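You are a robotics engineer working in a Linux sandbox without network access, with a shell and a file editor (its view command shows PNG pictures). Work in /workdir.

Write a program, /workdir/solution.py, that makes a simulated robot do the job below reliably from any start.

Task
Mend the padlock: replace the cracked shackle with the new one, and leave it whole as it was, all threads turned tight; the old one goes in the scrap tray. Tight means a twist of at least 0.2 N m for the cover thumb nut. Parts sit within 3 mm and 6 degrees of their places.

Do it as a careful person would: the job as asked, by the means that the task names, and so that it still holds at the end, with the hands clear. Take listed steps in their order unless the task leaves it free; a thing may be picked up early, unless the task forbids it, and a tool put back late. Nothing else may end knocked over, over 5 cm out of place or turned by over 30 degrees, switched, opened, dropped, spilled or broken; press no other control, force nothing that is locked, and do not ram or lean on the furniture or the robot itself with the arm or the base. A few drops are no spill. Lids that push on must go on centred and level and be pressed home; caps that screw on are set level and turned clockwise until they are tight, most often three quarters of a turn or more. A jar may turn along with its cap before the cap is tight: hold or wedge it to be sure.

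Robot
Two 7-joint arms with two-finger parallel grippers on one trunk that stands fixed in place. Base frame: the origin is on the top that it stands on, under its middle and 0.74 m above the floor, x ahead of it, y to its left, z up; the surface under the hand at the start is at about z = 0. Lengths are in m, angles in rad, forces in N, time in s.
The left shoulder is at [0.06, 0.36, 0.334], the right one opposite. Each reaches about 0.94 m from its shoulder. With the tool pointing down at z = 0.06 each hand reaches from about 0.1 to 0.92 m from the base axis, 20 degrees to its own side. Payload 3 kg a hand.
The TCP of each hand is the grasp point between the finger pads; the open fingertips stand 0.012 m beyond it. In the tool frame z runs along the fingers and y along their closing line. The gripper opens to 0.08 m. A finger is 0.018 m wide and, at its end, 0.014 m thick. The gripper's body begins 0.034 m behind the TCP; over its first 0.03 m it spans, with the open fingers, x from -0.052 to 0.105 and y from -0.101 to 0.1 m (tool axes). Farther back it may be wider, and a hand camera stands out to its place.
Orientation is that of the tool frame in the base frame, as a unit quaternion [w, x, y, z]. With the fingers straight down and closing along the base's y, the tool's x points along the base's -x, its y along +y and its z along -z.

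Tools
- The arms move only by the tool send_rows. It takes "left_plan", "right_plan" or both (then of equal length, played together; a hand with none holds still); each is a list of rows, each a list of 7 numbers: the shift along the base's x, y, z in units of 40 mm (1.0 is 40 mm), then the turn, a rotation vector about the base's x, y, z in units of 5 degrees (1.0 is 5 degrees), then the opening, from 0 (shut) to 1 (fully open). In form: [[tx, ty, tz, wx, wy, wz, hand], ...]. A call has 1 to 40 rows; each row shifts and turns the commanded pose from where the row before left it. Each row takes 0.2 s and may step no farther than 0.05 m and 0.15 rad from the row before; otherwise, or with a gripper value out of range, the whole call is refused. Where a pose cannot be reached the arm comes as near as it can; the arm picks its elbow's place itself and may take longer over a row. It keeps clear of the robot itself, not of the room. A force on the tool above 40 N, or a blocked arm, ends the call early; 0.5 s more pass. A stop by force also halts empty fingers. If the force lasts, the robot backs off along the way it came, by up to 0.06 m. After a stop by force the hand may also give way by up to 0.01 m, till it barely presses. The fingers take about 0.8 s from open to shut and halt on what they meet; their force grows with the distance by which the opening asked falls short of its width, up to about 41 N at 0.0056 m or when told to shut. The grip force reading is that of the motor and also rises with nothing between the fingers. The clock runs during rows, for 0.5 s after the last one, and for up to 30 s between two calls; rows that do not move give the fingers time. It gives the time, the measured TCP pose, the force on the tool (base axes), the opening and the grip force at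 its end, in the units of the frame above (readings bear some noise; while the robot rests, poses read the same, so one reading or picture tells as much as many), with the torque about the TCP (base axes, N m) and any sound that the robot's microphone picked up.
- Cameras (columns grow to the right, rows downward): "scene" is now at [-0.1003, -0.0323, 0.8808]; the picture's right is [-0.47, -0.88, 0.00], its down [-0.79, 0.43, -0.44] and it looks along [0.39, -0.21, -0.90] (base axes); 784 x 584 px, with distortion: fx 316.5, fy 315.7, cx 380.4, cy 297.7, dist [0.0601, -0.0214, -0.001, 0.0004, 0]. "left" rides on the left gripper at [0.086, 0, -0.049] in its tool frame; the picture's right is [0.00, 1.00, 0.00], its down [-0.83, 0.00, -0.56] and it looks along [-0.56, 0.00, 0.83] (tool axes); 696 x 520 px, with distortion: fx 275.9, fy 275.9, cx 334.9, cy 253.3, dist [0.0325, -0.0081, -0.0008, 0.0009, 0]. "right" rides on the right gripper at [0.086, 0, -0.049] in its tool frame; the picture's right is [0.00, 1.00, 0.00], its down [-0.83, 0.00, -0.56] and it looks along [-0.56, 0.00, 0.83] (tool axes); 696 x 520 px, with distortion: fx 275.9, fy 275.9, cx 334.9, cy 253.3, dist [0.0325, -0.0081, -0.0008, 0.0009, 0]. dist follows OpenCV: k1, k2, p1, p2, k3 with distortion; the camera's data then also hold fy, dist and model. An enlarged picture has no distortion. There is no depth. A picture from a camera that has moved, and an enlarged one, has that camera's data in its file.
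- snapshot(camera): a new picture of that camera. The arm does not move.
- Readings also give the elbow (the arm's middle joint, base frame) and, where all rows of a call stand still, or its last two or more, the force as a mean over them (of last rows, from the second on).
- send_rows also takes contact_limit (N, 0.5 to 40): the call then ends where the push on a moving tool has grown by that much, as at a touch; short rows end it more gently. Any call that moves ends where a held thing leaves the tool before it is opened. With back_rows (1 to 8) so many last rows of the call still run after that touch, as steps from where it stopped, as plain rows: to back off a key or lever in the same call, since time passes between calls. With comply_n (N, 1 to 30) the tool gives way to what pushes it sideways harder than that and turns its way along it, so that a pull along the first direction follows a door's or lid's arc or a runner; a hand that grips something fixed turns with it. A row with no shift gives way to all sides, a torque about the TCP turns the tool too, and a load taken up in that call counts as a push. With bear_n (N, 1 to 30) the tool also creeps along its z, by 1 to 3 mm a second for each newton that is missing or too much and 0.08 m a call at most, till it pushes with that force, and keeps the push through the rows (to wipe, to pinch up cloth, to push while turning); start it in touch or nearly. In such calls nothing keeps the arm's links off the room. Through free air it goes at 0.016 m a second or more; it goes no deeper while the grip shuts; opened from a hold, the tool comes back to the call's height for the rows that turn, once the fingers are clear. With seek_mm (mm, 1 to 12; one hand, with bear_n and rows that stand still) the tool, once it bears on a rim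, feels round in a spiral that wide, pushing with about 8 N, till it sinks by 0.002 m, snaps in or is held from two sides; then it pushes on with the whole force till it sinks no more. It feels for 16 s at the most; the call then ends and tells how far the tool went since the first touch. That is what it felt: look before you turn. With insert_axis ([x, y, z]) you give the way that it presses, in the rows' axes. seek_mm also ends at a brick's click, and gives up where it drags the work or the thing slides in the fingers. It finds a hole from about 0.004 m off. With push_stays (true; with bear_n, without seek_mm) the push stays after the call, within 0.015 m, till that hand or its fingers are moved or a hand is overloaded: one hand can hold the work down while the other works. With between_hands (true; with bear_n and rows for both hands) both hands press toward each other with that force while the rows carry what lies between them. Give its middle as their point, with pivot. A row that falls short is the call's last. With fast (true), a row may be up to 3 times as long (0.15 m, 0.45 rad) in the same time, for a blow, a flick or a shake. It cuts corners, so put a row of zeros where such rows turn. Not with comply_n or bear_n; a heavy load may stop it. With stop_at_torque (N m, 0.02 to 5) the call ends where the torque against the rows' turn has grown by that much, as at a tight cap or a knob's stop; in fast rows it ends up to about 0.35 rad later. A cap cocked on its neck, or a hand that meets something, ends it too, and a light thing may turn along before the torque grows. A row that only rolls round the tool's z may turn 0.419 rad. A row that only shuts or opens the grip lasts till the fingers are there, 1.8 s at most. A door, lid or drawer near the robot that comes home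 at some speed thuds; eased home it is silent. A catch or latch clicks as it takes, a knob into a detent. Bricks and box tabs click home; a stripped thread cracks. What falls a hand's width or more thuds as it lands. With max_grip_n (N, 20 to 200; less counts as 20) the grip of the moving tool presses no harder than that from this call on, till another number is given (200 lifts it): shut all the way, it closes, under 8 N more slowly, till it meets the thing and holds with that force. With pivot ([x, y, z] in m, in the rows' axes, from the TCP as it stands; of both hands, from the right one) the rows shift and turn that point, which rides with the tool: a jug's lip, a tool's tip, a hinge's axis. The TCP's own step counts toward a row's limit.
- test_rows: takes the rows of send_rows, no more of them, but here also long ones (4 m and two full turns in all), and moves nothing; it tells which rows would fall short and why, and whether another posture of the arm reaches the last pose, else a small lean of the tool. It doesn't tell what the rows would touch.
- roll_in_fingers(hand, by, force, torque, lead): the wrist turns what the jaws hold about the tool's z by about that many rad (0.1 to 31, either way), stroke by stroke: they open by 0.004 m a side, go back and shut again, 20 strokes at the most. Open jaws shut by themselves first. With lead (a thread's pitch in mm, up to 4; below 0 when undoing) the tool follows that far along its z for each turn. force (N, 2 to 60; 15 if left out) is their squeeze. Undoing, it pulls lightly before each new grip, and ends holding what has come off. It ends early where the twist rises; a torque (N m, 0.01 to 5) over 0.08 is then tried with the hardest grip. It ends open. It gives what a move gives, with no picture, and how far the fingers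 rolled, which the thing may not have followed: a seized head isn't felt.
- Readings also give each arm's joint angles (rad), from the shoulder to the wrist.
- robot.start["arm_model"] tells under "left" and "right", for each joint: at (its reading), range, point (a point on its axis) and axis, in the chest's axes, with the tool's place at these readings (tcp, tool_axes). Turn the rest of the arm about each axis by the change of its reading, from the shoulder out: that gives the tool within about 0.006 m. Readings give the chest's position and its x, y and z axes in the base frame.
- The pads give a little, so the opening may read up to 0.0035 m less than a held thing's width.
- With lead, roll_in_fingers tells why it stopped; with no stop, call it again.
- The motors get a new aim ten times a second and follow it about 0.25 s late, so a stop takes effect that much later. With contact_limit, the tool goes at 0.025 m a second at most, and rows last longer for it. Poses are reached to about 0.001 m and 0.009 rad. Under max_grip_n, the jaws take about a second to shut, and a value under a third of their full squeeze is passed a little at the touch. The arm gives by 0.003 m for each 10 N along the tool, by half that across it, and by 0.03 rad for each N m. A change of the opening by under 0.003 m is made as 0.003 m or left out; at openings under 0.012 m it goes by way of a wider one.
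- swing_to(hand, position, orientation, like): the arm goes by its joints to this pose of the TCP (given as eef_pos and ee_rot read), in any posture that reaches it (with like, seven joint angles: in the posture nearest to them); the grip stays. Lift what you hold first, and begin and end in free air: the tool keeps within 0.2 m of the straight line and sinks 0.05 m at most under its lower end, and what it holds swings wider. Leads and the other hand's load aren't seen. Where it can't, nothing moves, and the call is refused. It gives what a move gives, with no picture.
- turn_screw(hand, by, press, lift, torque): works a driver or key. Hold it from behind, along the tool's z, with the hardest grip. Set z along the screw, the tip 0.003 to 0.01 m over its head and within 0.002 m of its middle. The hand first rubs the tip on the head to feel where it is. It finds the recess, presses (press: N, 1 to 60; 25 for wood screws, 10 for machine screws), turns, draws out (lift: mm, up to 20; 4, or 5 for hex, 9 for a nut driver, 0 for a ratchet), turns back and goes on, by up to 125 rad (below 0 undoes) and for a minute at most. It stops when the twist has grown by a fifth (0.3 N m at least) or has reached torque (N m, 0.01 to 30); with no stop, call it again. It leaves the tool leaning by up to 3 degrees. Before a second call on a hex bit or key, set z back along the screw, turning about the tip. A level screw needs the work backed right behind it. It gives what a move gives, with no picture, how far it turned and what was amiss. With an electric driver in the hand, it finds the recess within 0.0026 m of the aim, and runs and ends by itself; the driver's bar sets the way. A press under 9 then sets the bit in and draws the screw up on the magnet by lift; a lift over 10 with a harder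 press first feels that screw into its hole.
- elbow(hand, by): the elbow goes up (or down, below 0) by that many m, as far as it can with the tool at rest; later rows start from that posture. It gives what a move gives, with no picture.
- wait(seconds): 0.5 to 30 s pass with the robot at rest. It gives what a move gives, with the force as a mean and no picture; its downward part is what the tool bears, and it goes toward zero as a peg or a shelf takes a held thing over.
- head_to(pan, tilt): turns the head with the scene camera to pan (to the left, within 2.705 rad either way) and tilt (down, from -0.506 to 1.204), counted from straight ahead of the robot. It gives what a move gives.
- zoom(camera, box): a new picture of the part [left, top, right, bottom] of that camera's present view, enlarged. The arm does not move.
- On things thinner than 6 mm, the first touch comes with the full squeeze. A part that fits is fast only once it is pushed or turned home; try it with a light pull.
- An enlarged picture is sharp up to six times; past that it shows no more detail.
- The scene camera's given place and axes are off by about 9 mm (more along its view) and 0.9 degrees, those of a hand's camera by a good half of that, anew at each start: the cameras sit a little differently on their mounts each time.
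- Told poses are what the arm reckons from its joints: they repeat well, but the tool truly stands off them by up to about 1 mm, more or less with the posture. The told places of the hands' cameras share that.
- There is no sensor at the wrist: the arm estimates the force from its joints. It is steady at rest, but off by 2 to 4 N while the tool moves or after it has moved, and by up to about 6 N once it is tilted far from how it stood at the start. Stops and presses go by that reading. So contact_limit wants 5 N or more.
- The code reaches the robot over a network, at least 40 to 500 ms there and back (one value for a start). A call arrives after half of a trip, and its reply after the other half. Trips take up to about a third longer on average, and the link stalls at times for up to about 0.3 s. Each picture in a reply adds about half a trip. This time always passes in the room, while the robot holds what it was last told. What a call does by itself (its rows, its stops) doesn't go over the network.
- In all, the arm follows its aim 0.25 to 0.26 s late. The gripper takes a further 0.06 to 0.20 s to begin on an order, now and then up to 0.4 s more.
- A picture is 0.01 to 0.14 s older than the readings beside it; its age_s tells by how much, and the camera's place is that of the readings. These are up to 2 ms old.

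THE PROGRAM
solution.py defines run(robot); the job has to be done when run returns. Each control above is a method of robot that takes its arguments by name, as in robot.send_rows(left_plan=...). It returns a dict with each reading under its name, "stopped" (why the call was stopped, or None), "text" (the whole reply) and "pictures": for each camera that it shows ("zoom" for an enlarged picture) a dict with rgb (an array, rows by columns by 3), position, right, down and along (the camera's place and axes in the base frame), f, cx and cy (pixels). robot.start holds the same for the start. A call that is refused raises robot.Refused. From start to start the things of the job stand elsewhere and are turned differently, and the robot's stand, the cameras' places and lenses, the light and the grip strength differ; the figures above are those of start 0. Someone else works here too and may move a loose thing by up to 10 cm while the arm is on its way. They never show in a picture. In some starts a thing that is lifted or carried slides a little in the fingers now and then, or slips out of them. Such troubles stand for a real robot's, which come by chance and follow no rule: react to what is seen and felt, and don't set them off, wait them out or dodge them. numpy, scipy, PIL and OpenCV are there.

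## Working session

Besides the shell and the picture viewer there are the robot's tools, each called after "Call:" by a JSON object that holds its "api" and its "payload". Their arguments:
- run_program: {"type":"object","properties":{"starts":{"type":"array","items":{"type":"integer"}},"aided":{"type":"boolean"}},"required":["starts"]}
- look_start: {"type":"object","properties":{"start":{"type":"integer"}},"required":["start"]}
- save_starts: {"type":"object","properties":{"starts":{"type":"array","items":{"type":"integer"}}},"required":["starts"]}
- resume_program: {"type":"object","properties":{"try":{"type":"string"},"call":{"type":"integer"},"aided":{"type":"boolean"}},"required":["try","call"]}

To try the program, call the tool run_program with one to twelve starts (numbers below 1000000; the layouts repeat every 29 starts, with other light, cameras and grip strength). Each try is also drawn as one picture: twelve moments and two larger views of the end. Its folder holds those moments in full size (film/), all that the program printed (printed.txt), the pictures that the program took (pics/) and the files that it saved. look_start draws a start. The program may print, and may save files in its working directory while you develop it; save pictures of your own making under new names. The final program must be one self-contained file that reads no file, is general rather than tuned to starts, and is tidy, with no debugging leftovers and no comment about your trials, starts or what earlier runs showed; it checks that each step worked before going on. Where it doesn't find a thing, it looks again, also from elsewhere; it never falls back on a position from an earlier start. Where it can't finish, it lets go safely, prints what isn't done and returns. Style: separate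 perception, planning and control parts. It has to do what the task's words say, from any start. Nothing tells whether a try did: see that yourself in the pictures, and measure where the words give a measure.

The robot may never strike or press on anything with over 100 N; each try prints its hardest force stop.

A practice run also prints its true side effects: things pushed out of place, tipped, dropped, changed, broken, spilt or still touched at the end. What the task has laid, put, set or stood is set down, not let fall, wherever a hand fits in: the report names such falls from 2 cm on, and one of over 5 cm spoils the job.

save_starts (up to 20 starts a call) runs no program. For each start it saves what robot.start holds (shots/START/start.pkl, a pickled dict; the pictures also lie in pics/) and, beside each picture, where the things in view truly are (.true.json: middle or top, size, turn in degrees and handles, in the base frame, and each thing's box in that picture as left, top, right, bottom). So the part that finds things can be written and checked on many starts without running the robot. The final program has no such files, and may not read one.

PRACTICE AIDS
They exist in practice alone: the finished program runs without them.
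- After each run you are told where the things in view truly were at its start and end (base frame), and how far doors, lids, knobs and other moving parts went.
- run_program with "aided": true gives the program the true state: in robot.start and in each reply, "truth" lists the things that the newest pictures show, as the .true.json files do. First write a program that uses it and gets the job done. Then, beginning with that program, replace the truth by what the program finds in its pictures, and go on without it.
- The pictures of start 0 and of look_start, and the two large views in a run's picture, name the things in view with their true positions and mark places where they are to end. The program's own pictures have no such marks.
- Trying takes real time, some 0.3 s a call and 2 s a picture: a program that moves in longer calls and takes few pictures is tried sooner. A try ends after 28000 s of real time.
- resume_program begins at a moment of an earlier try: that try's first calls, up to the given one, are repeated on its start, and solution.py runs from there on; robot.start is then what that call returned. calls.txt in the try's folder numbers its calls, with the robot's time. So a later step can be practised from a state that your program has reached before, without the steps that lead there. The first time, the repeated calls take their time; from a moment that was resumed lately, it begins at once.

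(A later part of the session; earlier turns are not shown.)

```bash
cd /workdir && cat src/30_finding.py src/40_planning.py
```

```text
# ---------------------------------------------------------------------------------------------
# Perception: finding the board, what stands near it, and the parts
# ---------------------------------------------------------------------------------------------

FLAT_ENOUGH = np.radians(3)
LEAFLET_SLOPE = 2.6       # the leaflet rises no more steeply than this from its foot
LEAFLET_HEIGHT = 0.28


def find_board(view, low, high, step, yaws):
    """The pose of the grey board with its red tray, or None."""
    top = TopView(view, low, high, BOARD_TOP, step)
    tray = apply(TRAY, grid(-0.8 * TRAY_HALF, 0.8 * TRAY_HALF, step))
    rims = [rounded_rectangle(*(BOARD_HALF + side * 1.5 * step), step, step)[0] for side in (-1, 1)]
    face = grid((-BOARD_HALF[0], -0.4 * BOARD_HALF[1]), BOARD_HALF, 2 * step)
    marks = [(rims[0], 1), (rims[1], -1), (face, 0.5), (tray, -1)]
    score, board = top.matches(greyness(top.rgb) - redness(top.rgb), marks, yaws, 1)[0]
    return at_height(board, 0) if score > 1.2 else None


def leaflet_heights(view, board, low, high, step):
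    """The heights of what stands on the wooden table beyond the board and leans away from it."""
    top = TopView(view, low, high, 0, step)
    rows, columns = np.indices(top.seen.shape)
    places = apply(inverse(board), np.stack([low[0] + rows * step, low[1] + columns * step,
                                             np.zeros(rows.shape)], axis=-1))
    beyond = places[..., 0] > BOARD_HALF[0] + 6 * MM
    foreign = binary_fill_holes((greyness(top.rgb) > 0.5) & beyond & top.seen)
    foreign = cv2.morphologyEx(foreign.astype(np.uint8), cv2.MORPH_CLOSE, disc(8 * MM / step))
    foreign = cv2.morphologyEx(foreign, cv2.MORPH_OPEN, disc(30 * MM / step))
    behind_foot = np.cumsum(np.maximum.accumulate(foreign, axis=0), axis=0) * step
    return np.minimum(behind_foot * LEAFLET_SLOPE, LEAFLET_HEIGHT).astype(np.float32)


def calibrate(views, nut):
    """Find how a hand's camera really sits, from views of the whole lock from several sides.

    `nut` is the nut's rough pose. Returns the camera's correction and the pose of the case, or
    None where the pictures do not bear them out.
    """
    around = np.array([0.035, 0.035, 0])
    seen = []
    for view in views:
        for _, guess in search_part(view, NUT, nut[:3, 3] - around, nut[:3, 3] + around,
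                                    nut[2, 3] - NUT.height, 1):
            fit = fit_part([view], NUT, guess, UPRIGHT)
            if fit.support >= NUT.least_support:
                seen.append((view, apply(inverse(view.camera), fit.pose[:3, 3])))
    if len(seen) < 3:
        return None

    def disagreement(x):
        errors = [apply(view.camera @ twist(x[:6]), point) - nut[:3, 3] - [*x[6:], 0]
                  for view, point in seen]
        return np.concatenate([np.ravel(errors) / (0.7 * MM), x[:3] / 0.005, x[3:6] / 0.01])

    rough = least_squares(disagreement, np.zeros(8), x_scale=MM).x
    nut = shifted(nut, [*rough[6:], 0])
    cover = nut @ inverse(SEAT[NUT]) @ SEAT[COVER]

    def correction(x):
        return twist(rough[:6]) @ twist(x[:6])

    def parts(x):
        return shifted(nut, [*x[6:8], 0]), cover @ pose([*x[8:10], 0], x[10])

    def scene(x):
        return [(view.camera @ correction(x), T) for view in views for T in parts(x)]

    spread = np.array([0.005] * 3 + [0.01] * 3 + [0.01] * 4 + [0.05])
    x, support = adjust([(view, part) for view in views for part in (NUT, COVER)], scene, spread,
                        Part.reaches[2:])
    if np.mean(support) < 0.7:
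        return None
    return correction(x), parts(x)[1] @ inverse(SEAT[COVER])


def laid_flat(T, part, surface, eye):
    """The pose moved along the line of sight till the part lies flat on a surface."""
    middle = apply(T, part.middle)
    height = surface + part.rest_height + part.middle[2]
    middle = eye + (middle - eye) * (height - eye[2]) / (middle[2] - eye[2])
    return pose(middle, yaw_of(T)) @ pose(-part.middle)


def best_of(fits):
    return max(fits, key=lambda fit: fit.support, default=None)


def fit_leaning(views, part, guesses):
    """The best free fit from any of these poses; a poor one is begun again with other tilts."""
    best = best_of([fit_part(views, part, guess) for guess in guesses])
    if 0.4 * part.least_support < best.support < 0.8:
        pivot = pose(part.middle)
        starts = [best.pose @ pivot @ twist([0, 0, 0, *lean]) @ inverse(pivot) for lean in part.leans]
        best = best_of([best] + [fit_part(views, part, start) for start in starts])
    return best


def follow_part(view, part, expected, spread):
    """The fit of a part that should be at a pose, and whether it is clearly elsewhere."""
    there = fit_part([view], part, expected, spread, near=True)
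    elsewhere = fit_leaning([view], part, [expected])
    return (elsewhere, True) if elsewhere.support > there.support + 0.1 else (there, False)


def recognise(views, part, guesses, relief):
    """The fit of a part near any of these poses, or None.

    A part that lies flat on one of the relief's surfaces is fitted as lying there.
    """
    best = fit_leaning(views, part, guesses)
    if best.support < 0.4 * part.least_support:
        return None
    bottom = apply(best.pose, part.middle)[2] - part.middle[2] - part.rest_height
    surfaces = np.unique(relief.under(apply(best.pose, part.body())).round(3))
    eye = np.mean([view.camera[:3, 3] for view in views], axis=0)
    flat = best_of([fit_part(views, part, laid_flat(best.pose, part, surface, eye), LYING)
                    for surface in surfaces if abs(surface - bottom) < 9 * MM])
    if flat is not None:
        alike = tilt_of(best.pose) < FLAT_ENOUGH and gap_between(flat.pose, best.pose)[0] < 4 * MM
        if flat.support >= max(best.support - (0.25 if alike else part.flat_bonus), part.least_support):
            best = Fit(flat.pose, flat.support, views, flat=True)
    if best.support < part.least_support or not part.looks_right(views[-1], best.pose):
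        return None
    return best


def find_part(view, part, centre, radius, relief):
    """Search the region round a point for a part, on each of the levels there."""
    low, high = centre[:2] - radius, centre[:2] + radius
    levels = [BOARD_TOP + 4 * MM]
    if relief.under(grid(low, high, 10 * MM)).max() > BOARD_TOP + 15 * MM:
        levels.append(BOARD_TOP + 22 * MM)
    for level in levels:
        for score, guess in search_part(view, part, low, high, level):
            if score > 0.25 and relief.under(apply(guess, part.middle)) < 0.06:
                fit = recognise([view], part, part.variants(guess), relief)
                if fit is not None:
                    return fit
    return None
# ---------------------------------------------------------------------------------------------
# Planning: what stands where
# ---------------------------------------------------------------------------------------------


class Relief:
    """Heights over the table, on a grid in the base frame."""

    low, high, step = np.array([-0.1, -0.5]), np.array([0.7, 0.5]), 2 * MM
    shape = tuple(np.rint((high - low) / step).astype(int))

    def __init__(self, heights=None):
        self.heights = np.zeros(self.shape, np.float32) if heights is None else heights

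    @classmethod
    def of_board(cls, board):
        cells = np.moveaxis(np.indices(cls.shape), 0, -1) * cls.step + cls.low
        x, y = np.moveaxis((cells - board[:2, 3]) @ board[:2, :2], -1, 0)
        relief = cls()
        for x0, x1, y0, y1, top in BOARD_BOXES:
            relief.heights[(x >= x0) & (x <= x1) & (y >= y0) & (y <= y1)] = top
        return relief

    @classmethod
    def of_points(cls, points):
        relief = cls()
        np.maximum.at(relief.heights, cls.cells(points), points[:, 2])
        return cls(cv2.morphologyEx(relief.heights, cv2.MORPH_CLOSE, np.ones((5, 5), np.uint8)))

    @classmethod
    def cells(cls, points):
        cells = np.rint((np.asarray(points)[..., :2] - cls.low) / cls.step).astype(int)
        return tuple(np.moveaxis(np.clip(cells, 0, np.array(cls.shape) - 1), -1, 0))

    def under(self, points):
        return self.heights[self.cells(points)]

    def clearance(self, points):
        """How far the points could sink before the first of them touches."""
        return np.min(points[..., 2] - self.under(points), axis=-1)

    def widened(self, margin):
        return Relief(cv2.dilate(self.heights, disc(2 * margin / self.step))) if margin else self

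    def __or__(self, other):
        return Relief(np.maximum(self.heights, other.heights))


class Bench:
    """What is known of the work place. `parts` holds the poses of the parts that are at rest."""

    def __init__(self):
        self.board = None
        self.fixtures = Relief()
        self.leaflet = Relief()
        self.parts = {}

    def set_board(self, board):
        self.board = board
        self.fixtures = Relief.of_board(board)

    def surfaces(self, without=None):
        """The true relief: what a part may lie on."""
        return self.relief(0, without) | self.leaflet

    def obstacles(self, margin, without=None):
        """The relief with a margin round everything."""
        return self.relief(margin, without) | self.leaflet.widened(8 * MM)

    def relief(self, margin, without):
        relief = self.fixtures
        for part, T in self.parts.items():
            if part is not without:
                relief = relief | Relief.of_points(apply(T, part.body()))
        return relief.widened(margin)

    def seat(self, part):
        return self.parts[CASE] @ SEAT[part]

    def is_seat(self, part, T):
        """Whether this pose is the part's place in the lock; the nut may be anywhere on its stud."""
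        if part is NUT:
            x, y, rise = apply(inverse(self.seat(NUT)), T[:3, 3])
            return np.hypot(x, y) < 3 * MM and -2 * MM < rise < THREAD_LENGTH + 2 * MM
        distance, angle = gap_between(T, self.seat(part))
        return distance < 2.2 * MM and angle < np.radians(3.5)

    def seated(self, part):
        return part in self.parts and self.is_seat(part, self.parts[part])

    def move_lock(self, case):
        """Take note of where the case now lies, with what is seated in it."""
        change = case @ inverse(self.parts[CASE])
        for part in [CASE] + [part for part in SEAT if self.seated(part)]:
            self.parts[part] = change @ self.parts[part]

    def in_tray(self, part):
        body = apply(inverse(self.board @ TRAY) @ self.parts[part], part.body())
        return np.all(np.abs(body[:, :2]) < TRAY_HALF + 2 * MM)

    def reserved(self):
        """The room that the work on the lock and at the tray needs."""
        seat = self.seat(NEW_SHACKLE)
        fingers = grid((-12 * MM, -48 * MM), (12 * MM, 48 * MM), 4 * MM)
        tray = apply(self.board @ TRAY, grid(-TRAY_HALF, TRAY_HALF, 4 * MM))
        points = [apply(seat, fingers), apply(seat, NEW_SHACKLE.body()), tray,
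                  apply(self.parts[CASE], CASE.body())]
        return Relief.of_points(np.concatenate(points))

    def laid_aside(self, part):
        """Whether the part lies level and out of the way."""
        T = self.parts[part]
        return tilt_of(T) < FLAT_ENOUGH and not self.reserved().under(apply(T, part.body())).any()

    def let_fall(self, part, T):
        """Take note that a part has come down from this pose."""
        T = levelled(T)
        self.parts[part] = shifted(T, -self.surfaces(part).clearance(apply(T, part.body())) * UP)


# ---------------------------------------------------------------------------------------------
# Planning: grips, places and routes
#
# A hand's frame lies at its TCP with z up, y along the closing line and the camera towards -x.
# ---------------------------------------------------------------------------------------------

WIDEST = 80 * MM
FINGER_TIP = 12 * MM      # beyond the TCP
HOVER = 45 * MM           # an empty hand takes its last look this far over its grip
HEADROOM = 6 * MM         # between what moves and what it passes over
LOWEST_EMPTY = 70 * MM    # an empty hand travels at least this high
HIGHEST = 0.32


def hand_body(gap, opening):
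    """Points on the underside of a hand whose fingers move between two gaps."""
    finger = np.concatenate([
        grid((-9 * MM, gap / 2), (9 * MM, opening / 2 + 14 * MM), 3 * MM, -FINGER_TIP),
        grid((-11 * MM, opening / 2), (11 * MM, opening / 2 + 24 * MM), 4 * MM, 4 * MM),
        grid((-11 * MM, opening / 2), (11 * MM, opening / 2 + 36 * MM), 6 * MM, 16 * MM)])
    palm = grid((-0.052, -0.101), (0.052, 0.101), 13 * MM, 34 * MM)
    camera = grid((-0.105, -0.05), (-0.052, 0.05), 13 * MM, 34 * MM)
    return np.concatenate([finger, finger * [1, -1, 1], palm, camera])


def raised_clear(hand, body, obstacles, least=0.0):
    """The pose lifted till the body has headroom, and by `least` in any case."""
    return shifted(hand, max(least, HEADROOM - obstacles.clearance(apply(hand, body))) * UP)


class Wrist:
    """How far an arm can turn a hand that points down."""

    def __init__(self, model):
        self.shoulder = np.array(model["point"][0][:2])
        self.sense = np.sign(model["axis"][-1][2] / -model["tool_axes"][2][2])
        self.limits = np.array(model["range"][-1]) + np.radians([22, -14])

    def yaws(self, T):
        """The least and the greatest yaw at this place."""
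        x, y = T[:2, 3] - self.shoulder
        return np.sort(np.arctan2(y, x) + self.sense * self.limits)

    def yaw(self, T):
        """The pose's yaw, counted on beyond half a turn as the wrist does."""
        middle = self.yaws(T).mean()
        return middle + wrapped(yaw_of(T) - middle)

    def allows(self, T):
        least, greatest = self.yaws(T)
        return least - 1e-6 <= self.yaw(T) <= greatest + 1e-6

    def turn(self, start, goal):
        return self.yaw(goal) - self.yaw(start)


@dataclass
class Hold:
    """A way to pinch a part, in the part's frame."""

    point: tuple          # between the fingers
    yaw: float            # of the hand
    width: float
    span: float           # between the two places that the finger tips have to reach below,
    depths: tuple         # and how far at least and at most
    cost: float = 0.0


def shackle_holds():
    wire, bow, depths = Shackle.wire, Shackle.bow, (1.5 * MM, 3.5 * MM)
    holds = []
    for flip, extra in ((0, 0), (np.pi, 0.4)):
        holds += [Hold((x * MM, 0, 0), flip, 2 * (bow + wire), 2 * bow, depths, cost + extra)
                  for x, cost in ((-1, 0), (-13, 1.0), (-26, 1.4))]
        holds += [Hold((x * MM, y, 0), flip, 2 * wire, 0, depths, 2.0 + extra)
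                  for x in (-13, -32) for y in (bow, -bow)]
        holds += [Hold((bow * np.cos(a), bow * np.sin(a), 0), flip + a + np.pi / 2, 2 * wire, 0,
                       depths, 2.5 + extra) for a in np.radians([-50, 0, 50])]
    return holds


NUT_HOLD = Hold((0, 0, 0), 0, 2 * NUT.radius, 2 * NUT.radius, (6 * MM, 9.5 * MM))
HOLDS = {
    NUT: [replace(NUT_HOLD, yaw=yaw) for yaw in np.radians(np.arange(0, 360, 15))],
    COVER: [Hold((0, y * MM, 0), yaw, 2 * COVER.half_x, 2 * COVER.half_x, (3.5 * MM, 6 * MM), cost)
            for yaw in (np.pi / 2, -np.pi / 2) for y, cost in ((0, 0), (12, 1), (-12, 1))],
    NEW_SHACKLE: shackle_holds(),
    OLD_SHACKLE: shackle_holds(),
}


@dataclass
class Grip:
    hold: Hold
    hand: np.ndarray
    opening: float
    slack: float          # how much higher the hand may stay
    cost: float

    @property
    def hover(self):
        return at_height(self.hand, max(self.hand[2, 3] + HOVER, LOWEST_EMPTY))


def plan_grip(hold, T, obstacles):
    """The hand's pose for a hold on a part at T, or None where the fingers have no room."""
    pinch = T @ pose(hold.point, hold.yaw)
    across = pinch[:3, 1]
    lowest = pinch[2, 3] - abs(across[2]) * hold.span / 2
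    shallow, deep = hold.depths
    hand = pose([*pinch[:2, 3], lowest + FINGER_TIP - deep], np.arctan2(-across[0], across[1]))
    for play, extra in ((7 * MM, 0), (4 * MM, 0.3)):
        opening = hold.width + 2 * play
        lift = max(0, 1 * MM - obstacles.clearance(apply(hand, hand_body(hold.width, opening))))
        if lift <= deep - shallow:
            return Grip(hold, shifted(hand, lift * UP), opening, deep - shallow - lift,
                        hold.cost + extra + 0.1 * lift / MM)
    return None


@dataclass
class Load:
    """A part between the fingers; its poses are in the hand's frame."""

    part: Part
    held: np.ndarray
    width: float
    seen: np.ndarray = None    # as it showed in the camera, which tells whether it slides

    def points(self):
        return apply(self.held, self.part.body())

    def hand_for(self, target):
        """The upright hand that brings the part down on the surface under this level pose."""
        turn = pose(yaw=yaw_of(target) - yaw_of(self.held))
        place = apply(target, self.part.middle) - apply(turn @ self.held, self.part.middle)
        place[2] = target[2, 3] - self.part.rest_height - self.points()[:, 2].min()
        return shifted(turn, place)

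    def fits_at(self, target, obstacles):
        """Whether the fingers have room to let go there."""
        fingers = hand_body(self.width, self.width + 10 * MM)
        return obstacles.clearance(apply(self.hand_for(target), fingers)) > -0.5 * MM

    def footprint(self, target):
        """Points on the part at this pose, and on the fingers that let it go there."""
        body = hand_body(self.width, self.width + 14 * MM)
        tips = apply(self.hand_for(target), body[body[:, 2] < 0])
        return np.concatenate([apply(target, self.part.body()), tips])


def plan_grips(part, T, obstacles, hand, wrist, goal=None):
    """The grips on a part at T, the best first: those that can also set it down at the goal."""
    def rank(grip):
        load = Load(part, inverse(grip.hand) @ T, grip.hold.width)
        serves = goal is None or (wrist.allows(load.hand_for(goal)) and load.fits_at(goal, obstacles))
        return not serves, grip.cost + 0.05 * abs(wrist.turn(hand, grip.hand))

    grips = [plan_grip(hold, T, obstacles) for hold in HOLDS[part]]
    return sorted([grip for grip in grips if grip is not None and wrist.allows(grip.hand)], key=rank)


def free_room(load, bench, hand, wrists):
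    """For each place on the board, how far it is from all that a load has to keep clear of."""
    loose = [apply(T, part.body()) for part, T in bench.parts.items()
             if part in SEAT and not bench.seated(part)]
    if load.part is NUT and bench.seated(COVER):
        cover = Load(COVER, pose((0, 0, -6 * MM), np.pi / 2), 2 * COVER.half_x)
        loose += [cover.footprint(place) for place in plan_places(cover, bench, hand, wrists)[:1]]
    crowded = bench.obstacles(4 * MM) | bench.reserved().widened(3 * MM)
    if loose:
        crowded = crowded | Relief.of_points(np.concatenate(loose)).widened(10 * MM)
    free = (crowded.heights < BOARD_TOP + MM).astype(np.uint8)
    return Relief(cv2.distanceTransform(free, cv2.DIST_L2, 3) * Relief.step)


def plan_places(load, bench, hand, wrists):
    """Free places on the board to lay a load down, the best first.

    A good place is roomy, near, within both arms' reach, and has the part turned as in the lock.
    """
    part = load.part
    obstacles, room = bench.obstacles(4 * MM), free_room(load, bench, hand, wrists)
    spots = apply(bench.board, grid(0.02 - BOARD_HALF, BOARD_HALF - 0.02, 6 * MM,
                                    BOARD_TOP + part.rest_height))
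    fingers = hand_body(load.width, load.width + 14 * MM)
    ranked = []
    for yaw in yaw_of(bench.board) + np.radians(np.arange(0, 360, 30)):
        first = pose(spots[0], yaw) @ pose([*-part.middle[:2], 0])
        shifts = (spots - spots[0])[:, None]
        body = apply(first, part.body()) + shifts
        grip = load.hand_for(first)
        places = grip[:3, 3] + shifts[:, 0]
        space = room.under(body).min(axis=1)
        borne = np.mean(bench.fixtures.under(body) > 0, axis=1)
        clear = obstacles.clearance(apply(grip, fingers) + shifts)
        cramped = sum(ramp(np.linalg.norm(places[:, :2] - wrist.shoulder, axis=1), 0.30, 0.27)
                      for wrist in wrists) + ramp(np.linalg.norm(places[:, :2], axis=1), 0.16, 0.13)
        askew = 0 if part is NUT else ramp(abs(wrapped(yaw - yaw_of(bench.board))), 0.6, 1.6)
        cost = (2 * ramp(space, 15 * MM, 0) + 5 * (1 - borne) + 2 * cramped + 3 * askew
                + 4 * np.linalg.norm(places - hand[:3, 3], axis=1)
                + 0.2 * abs(wrapped(yaw_of(grip) - yaw_of(hand))))
        good = np.flatnonzero((space > 0) & (borne > 0.85) & (clear > -0.5 * MM))
        while len(good):
            best = good[np.argmin(cost[good])]
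            ranked.append((cost[best], shifted(first, shifts[best, 0])))
            good = good[np.linalg.norm(spots[good] - spots[best], axis=1) > 0.05]
    places = [place for _, place in sorted(ranked, key=lambda entry: entry[0])]
    return rail_places(load, bench) + places if isinstance(part, Shackle) else places


def rail_places(load, bench):
    """The poses in which a shackle lies across both rails, if they are free."""
    obstacles = bench.obstacles(3 * MM)
    places = [bench.board @ RAILS @ pose(yaw=yaw) @ pose((17 * MM, 0, Shackle.wire))
              for yaw in (0, np.pi)]
    return [place for place in places if load.fits_at(place, obstacles)
            and obstacles.clearance(apply(place, load.part.body())) > -MM]


def tray_places(load, bench):
    """The poses in which a load lies in the middle of the scrap tray."""
    obstacles, part = bench.obstacles(3 * MM), load.part
    places = [bench.board @ TRAY @ pose((0, 0, part.rest_height), yaw) @ pose(-part.middle)
              for yaw in np.radians([0, 180, 15, -15, 165, -165, 90, -90, 40, -40, 140, -140])]
    return [place for place in places if load.fits_at(place, obstacles)]


def plan_looks(point, hand, obstacles):
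    """Poses from which an empty hand's camera looks down on a point, the nearest first."""
    for turn in np.radians([0, 30, -30, 60, -60, 90, -90, 120, -120, 150, -150, 180]):
        for ahead in (45 * MM, 10 * MM):
            look = pose(point, yaw_of(hand) + turn) @ pose((ahead, 0, 70 * MM))
            clear = raised_clear(look, hand_body(WIDEST, WIDEST), obstacles)
            if clear[2, 3] < look[2, 3] + 0.03:
                yield clear


def plan_routes(start, goal, wrist, body, obstacles, hub, lowest):
    """Routes that go up, across at a clear height and down, the lowest first."""
    start = levelled(start)
    detours = [[], [pose(start[:3, 3], yaw_of(goal))], [pose(goal[:3, 3], yaw_of(start))],
               [pose(hub, yaw_of(start)), pose(hub, yaw_of(goal))]]
    routes = []
    for detour in detours:
        corners = [start, *detour, goal]
        if not all(wrist.allows(corner) for corner in corners[1:]):
            continue
        height = max(lowest, goal[2, 3])
        for A, B in zip(corners, corners[1:]):
            turn, shift = wrist.turn(A, B), B[:3, 3] - A[:3, 3]
            count = int(np.linalg.norm(shift[:2]) / (3 * MM) + abs(turn) / 0.04) + 2
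            path = [at_height(pose(A[:3, 3] + s * shift, yaw_of(A) + s * turn), 0)
                    for s in np.linspace(0, 1, count)]
            height = max(height, HEADROOM - min(obstacles.clearance(apply(T, body)) for T in path))
        if height <= HIGHEST:
            route = [at_height(start, max(start[2, 3], height))]
            route += [at_height(corner, height) for corner in corners[1:]] + [goal]
            routes.append((height + 3 * MM * len(detour), route))
    return [route for _, route in sorted(routes, key=lambda entry: entry[0])]
```

```bash
cd /workdir && cat src/50_control.py; sed -n 280,345p src/20_perception.py
```

```text
# ---------------------------------------------------------------------------------------------
# Control: the motions of one arm
# ---------------------------------------------------------------------------------------------


class Setback(Exception):
    """Something went otherwise than planned; the step begins again with a new look."""


class Unfinished(Exception):
    """The job cannot go on."""


ROW_SHIFT, ROW_TURN, ROWS_PER_CALL = 40 * MM, np.radians(5), 40
TOOL_TO_HAND = np.diag([-1.0, 1.0, -1.0])

# Paces: the greatest shift and turn of one row.
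TRAVEL, CARRY, TRIAL = (45 * MM, 0.135), (18 * MM, 0.12), (0.1, 0.6)
ROLL_PER_ROW = 0.4
TOUCH = 6                 # N; a rise in force that counts as a touch
SNAG = 12                 # N; the same for lifting, where the force reading is less steady

# From over the robot's front to where an arm is out of the other's way: x, y and yaw in degrees.
WAYS_OUT = {"left": [(0.22, 0.0, -45), (0.40, 0.50, 0), (0.25, 0.78, 60)],
            "right": [(0.22, 0.0, 45), (0.40, -0.20, 20), (0.46, -0.48, 0)]}
DOORSTEP_HEIGHT = 0.15


class Arm:
    def __init__(self, robot, side):
        self.robot, self.side = robot, side
        self.wrist = Wrist(robot.start["arm_model"][side])
        self.way_out = [pose((x, y, HIGHEST), np.radians(yaw)) for x, y, yaw in WAYS_OUT[side]]
        self.load = None
        self.parked = False
        self.read(robot.start)
        self.opening = min(self.gap, WIDEST)
        self.lens = View(robot.start["pictures"][side])
        self.mount = inverse(self.hand) @ self.lens.camera

    def read(self, reply):
        w, x, y, z = reply[f"{self.side}_ee_rot"]
        self.hand = pose(reply[f"{self.side}_eef_pos"],
                         rotation=Rotation.from_quat([x, y, z, w]).as_matrix() @ TOOL_TO_HAND)
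        self.gap = reply[f"{self.side}_finger_gap"]
        self.torque = reply[f"{self.side}_moment"][2]

    def body(self):
        """Points on the underside of the hand and of what it holds."""
        if self.load is None:
            return hand_body(0, WIDEST)
        return np.concatenate([hand_body(self.load.width, self.load.width), self.load.points()])

    def row(self, shift=(0, 0, 0), turn=(0, 0, 0)):
        return [*(float(v / ROW_SHIFT) for v in shift), *(float(v / ROW_TURN) for v in turn),
                float(self.opening / WIDEST)]

    def rows_between(self, start, goal, pace):
        """Rows along the straight way to an upright pose; the first ones take out any lean."""
        shift, turn = goal[:3, 3] - start[:3, 3], self.wrist.turn(start, goal)
        lean = Rotation.from_matrix(levelled(start)[:3, :3] @ start[:3, :3].T).as_rotvec()
        leaning = int(np.linalg.norm(lean) / 0.05) + 1
        count = max(leaning, int(max(np.linalg.norm(shift) / pace[0], abs(turn) / pace[1])) + 1)
        return [self.row(shift / count, turn / count * UP + (lean / leaning if i < leaning else 0))
                for i in range(count)]

    def legs(self, corners):
        """The stretches from the hand's pose through these corners, without empty ones."""
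        start = self.hand
        for i, corner in enumerate(corners):
            distance, angle = gap_between(start, corner)
            if distance > 1.5 * MM or angle > 0.02 or (i == len(corners) - 1 and start is self.hand):
                yield start, corner
                start = corner

    def send(self, rows, **options):
        """Play rows; tells whether they were stopped early."""
        for first in range(0, len(rows), ROWS_PER_CALL):
            plan = {f"{self.side}_plan": rows[first:first + ROWS_PER_CALL]}
            reply = self.robot.send_rows(**plan, **options)
            self.read(reply)
            if self.load is not None and self.gap < self.load.width - 5 * MM:
                raise Setback(f"the {self.load.part.name} slipped out of the fingers")
            if reply["stopped"]:
                return True
        return False

    def can_follow(self, corners):
        rows = [row for leg in self.legs(corners) for row in self.rows_between(*leg, TRIAL)]
        reply = self.robot.test_rows(**{f"{self.side}_plan": rows[:ROWS_PER_CALL]})
        return "fall short" not in reply["text"]

    def follow(self, corners):
        """Move through free air, with a pause at each corner."""
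        pace = TRAVEL if self.load is None else CARRY
        rows = [row for leg in self.legs(corners)
                for row in self.rows_between(*leg, pace) + [self.row()]]
        if self.send(rows):
            raise Setback(f"the {self.side} arm was stopped on its way")

    def align(self, goal):
        """Move the short way to a pose as exactly as the arm can."""
        for _ in range(3):
            distance, angle = gap_between(self.hand, goal)
            if distance < 0.35 * MM and angle < 0.012:
                break
            if self.send(self.rows_between(self.hand, goal, CARRY)):
                raise Setback(f"the {self.side} arm was stopped on its way")

    def feel(self, goal, step, limit=TOUCH):
        """Move by short steps towards a pose; tells whether something was touched on the way."""
        return self.send(self.rows_between(self.hand, goal, (step, 0.05)), contact_limit=limit)

    def sink(self, goal, creep, slack):
        """Go down to a pose by feel; tells whether the hand came within `slack` of its height.

        It creeps for the last stretch. The force reading alone can end a move, so a stop counts
        only when it comes twice at one height.
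        """
        for stage, step, margin in ((shifted(goal, creep * UP), 4 * MM, 3 * MM), (goal, 1 * MM, slack)):
            last = np.inf
            while self.hand[2, 3] > stage[2, 3] + margin:
                if self.hand[2, 3] > last - 0.5 * MM:
                    return False
                last = self.hand[2, 3]
                self.feel(stage, step)
        return True

    def rise(self, height):
        self.follow([shifted(levelled(self.hand), height * UP)])

    def open_to(self, opening):
        self.load, self.opening = None, min(opening, WIDEST)
        self.send([self.row()])

    def shut(self):
        self.opening = 0.0
        self.send([self.row()] * 2)

    def roll(self, turn, rise=0.0, **options):
        """Turn about the hand's own axis; tells how far it went and whether it was stopped."""
        count = int(abs(turn) / ROLL_PER_ROW) + 1
        before = self.hand
        stopped = self.send([self.row(rise / count * UP, turn / count * UP)] * count, **options)
        return self.wrist.turn(before, self.hand), stopped

    def look(self, point, radius):
        """An enlarged picture of what lies round a point."""
        self.lens.camera = self.hand @ self.mount
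        reply = self.robot.zoom(camera=self.side, box=self.lens.box_round(point, radius))
        return View(reply["pictures"]["zoom"], self.lens.camera)

    def doorstep(self, hub):
        return pose([*hub[:2], DOORSTEP_HEIGHT], yaw_of(self.way_out[0]))

    def park_from_start(self):
        self.opening = WIDEST
        self.follow([at_height(levelled(self.hand), HIGHEST), *self.way_out[1:]])
        self.parked = True

    def enter(self, hub):
        self.parked = False
        self.follow([*self.way_out[-2::-1], self.doorstep(hub)])

    def leave(self):
        self.follow(self.way_out)
        self.parked = True

class Cover(Part):
    name = "cover"
    half_x, half_y, corner, thickness = 28 * MM, 38 * MM, 7 * MM, 8 * MM
    rest_height = thickness
    size = 47 * MM
    middle = np.array([0, 0, -thickness / 2])
    # The straight strokes of the raised lettering: from (x, y), to (x, y) and width, in mm.
    strokes = [(5.2, 25.3, 13.7, 25.3, 1.8), (13.15, 24.2, 13.15, 21.5, 1.5),
               (9.85, 24.2, 9.85, 21.6, 1.5), (5.2, 19.5, 13.7, 19.5, 1.8),
               (13.15, 18.4, 13.15, 15.4, 1.5), (9.85, 18.4, 9.85, 15.6, 1.5),
               (5.75, 18.4, 5.75, 15.3, 1.5), (5.2, 13.3, 13.7, 13.3, 1.8),
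               (5.2, 6.2, 11.5, 6.2, 1.7), (7.4, -0.55, 13.7, -0.55, 1.7),
               (11.6, 4.4, 7.3, 1.3, 1.7), (6.7, -3.3, 13.7, -3.3, 1.8),
               (5.75, -4.4, 5.75, -8.0, 1.5), (5.2, -19.4, 13.7, -19.4, 1.8),
               (10.6, -21.6, 13.4, -24.2, 1.7), (8.5, -21.7, 5.6, -24.7, 1.8)]
    relief = 0.5 * MM

    def __init__(self):
        parts = [bright_stroke((a * MM, b * MM, self.relief), (c * MM, d * MM, self.relief), w * MM)
                 for a, b, c, d, w in self.strokes]
        for radius, side in ((4.6 * MM, -1), (2.85 * MM, 1)):
            ring, outward = arc((9.45 * MM, -12.8 * MM, self.relief), radius)
            parts.append(Edges.of(ring, np.cross(UP, outward), side * outward))
        self.lettering = Edges.joined(parts)

    def edges(self, eye):
        outline, _ = dark_slab_outline(self.half_x, self.half_y, self.corner, self.thickness, eye)
        return Edges.joined([self.lettering, outline])

    def pattern(self, top):
        light = brightness(top.rgb)
        light = light - np.median(light[top.seen])
        inside = np.concatenate([grid((-24 * MM, -33 * MM), (1 * MM, 33 * MM), 2 * MM),
                                 grid((17 * MM, -33 * MM), (24 * MM, 33 * MM), 2 * MM)])
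        rim, _ = rounded_rectangle(self.half_x - 2 * MM, self.half_y - 2 * MM, self.corner)
        around, _ = rounded_rectangle(self.half_x + 4 * MM, self.half_y + 4 * MM, self.corner)
        letters = self.lettering.points + 0.9 * MM * self.lettering.bright
        return ramp(light, -0.1, -0.7), [(inside, 0.7), (rim, 0.6), (around, -0.7), (letters, -0.3)]

    def variants(self, T):
        return [T, T @ pose(yaw=np.pi)]

    def body(self):
        top = grid((-self.half_x, -self.half_y), (self.half_x, self.half_y), 4 * MM)
        return np.concatenate([top, top - self.thickness * UP])


class Case(Part):
    name = "case"
    half_x, half_y, corner, thickness = 27 * MM, 37 * MM, 6 * MM, 16 * MM
    rest_height = thickness
    size = 47 * MM
    stud = np.array([-11 * MM, 0, 17 * MM])
    pin = np.array([20.3 * MM, 0, 7 * MM])

    def edges(self, eye):
        outline, near = dark_slab_outline(self.half_x, self.half_y, self.corner, 0, eye)
        x, y = outline.points[:, 0], np.abs(outline.points[:, 1])
        groove = (x > 0) & (y > 14 * MM) & (y < 30 * MM)
        bar = [bright_stroke((8.5 * MM, -15 * MM, 0), (8.5 * MM, 15 * MM, 0), 9 * MM),
               bright_stroke((4.6 * MM, 0, 0), (12.4 * MM, 0, 0), 32.5 * MM, 0.5 * MM)]
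        return Edges.joined(bar + [outline.where(~near & ~groove)])

    def shade(self, rgb, scale, colour=None):
        return brightness(rgb) + 0.5 * brassiness(rgb)
```

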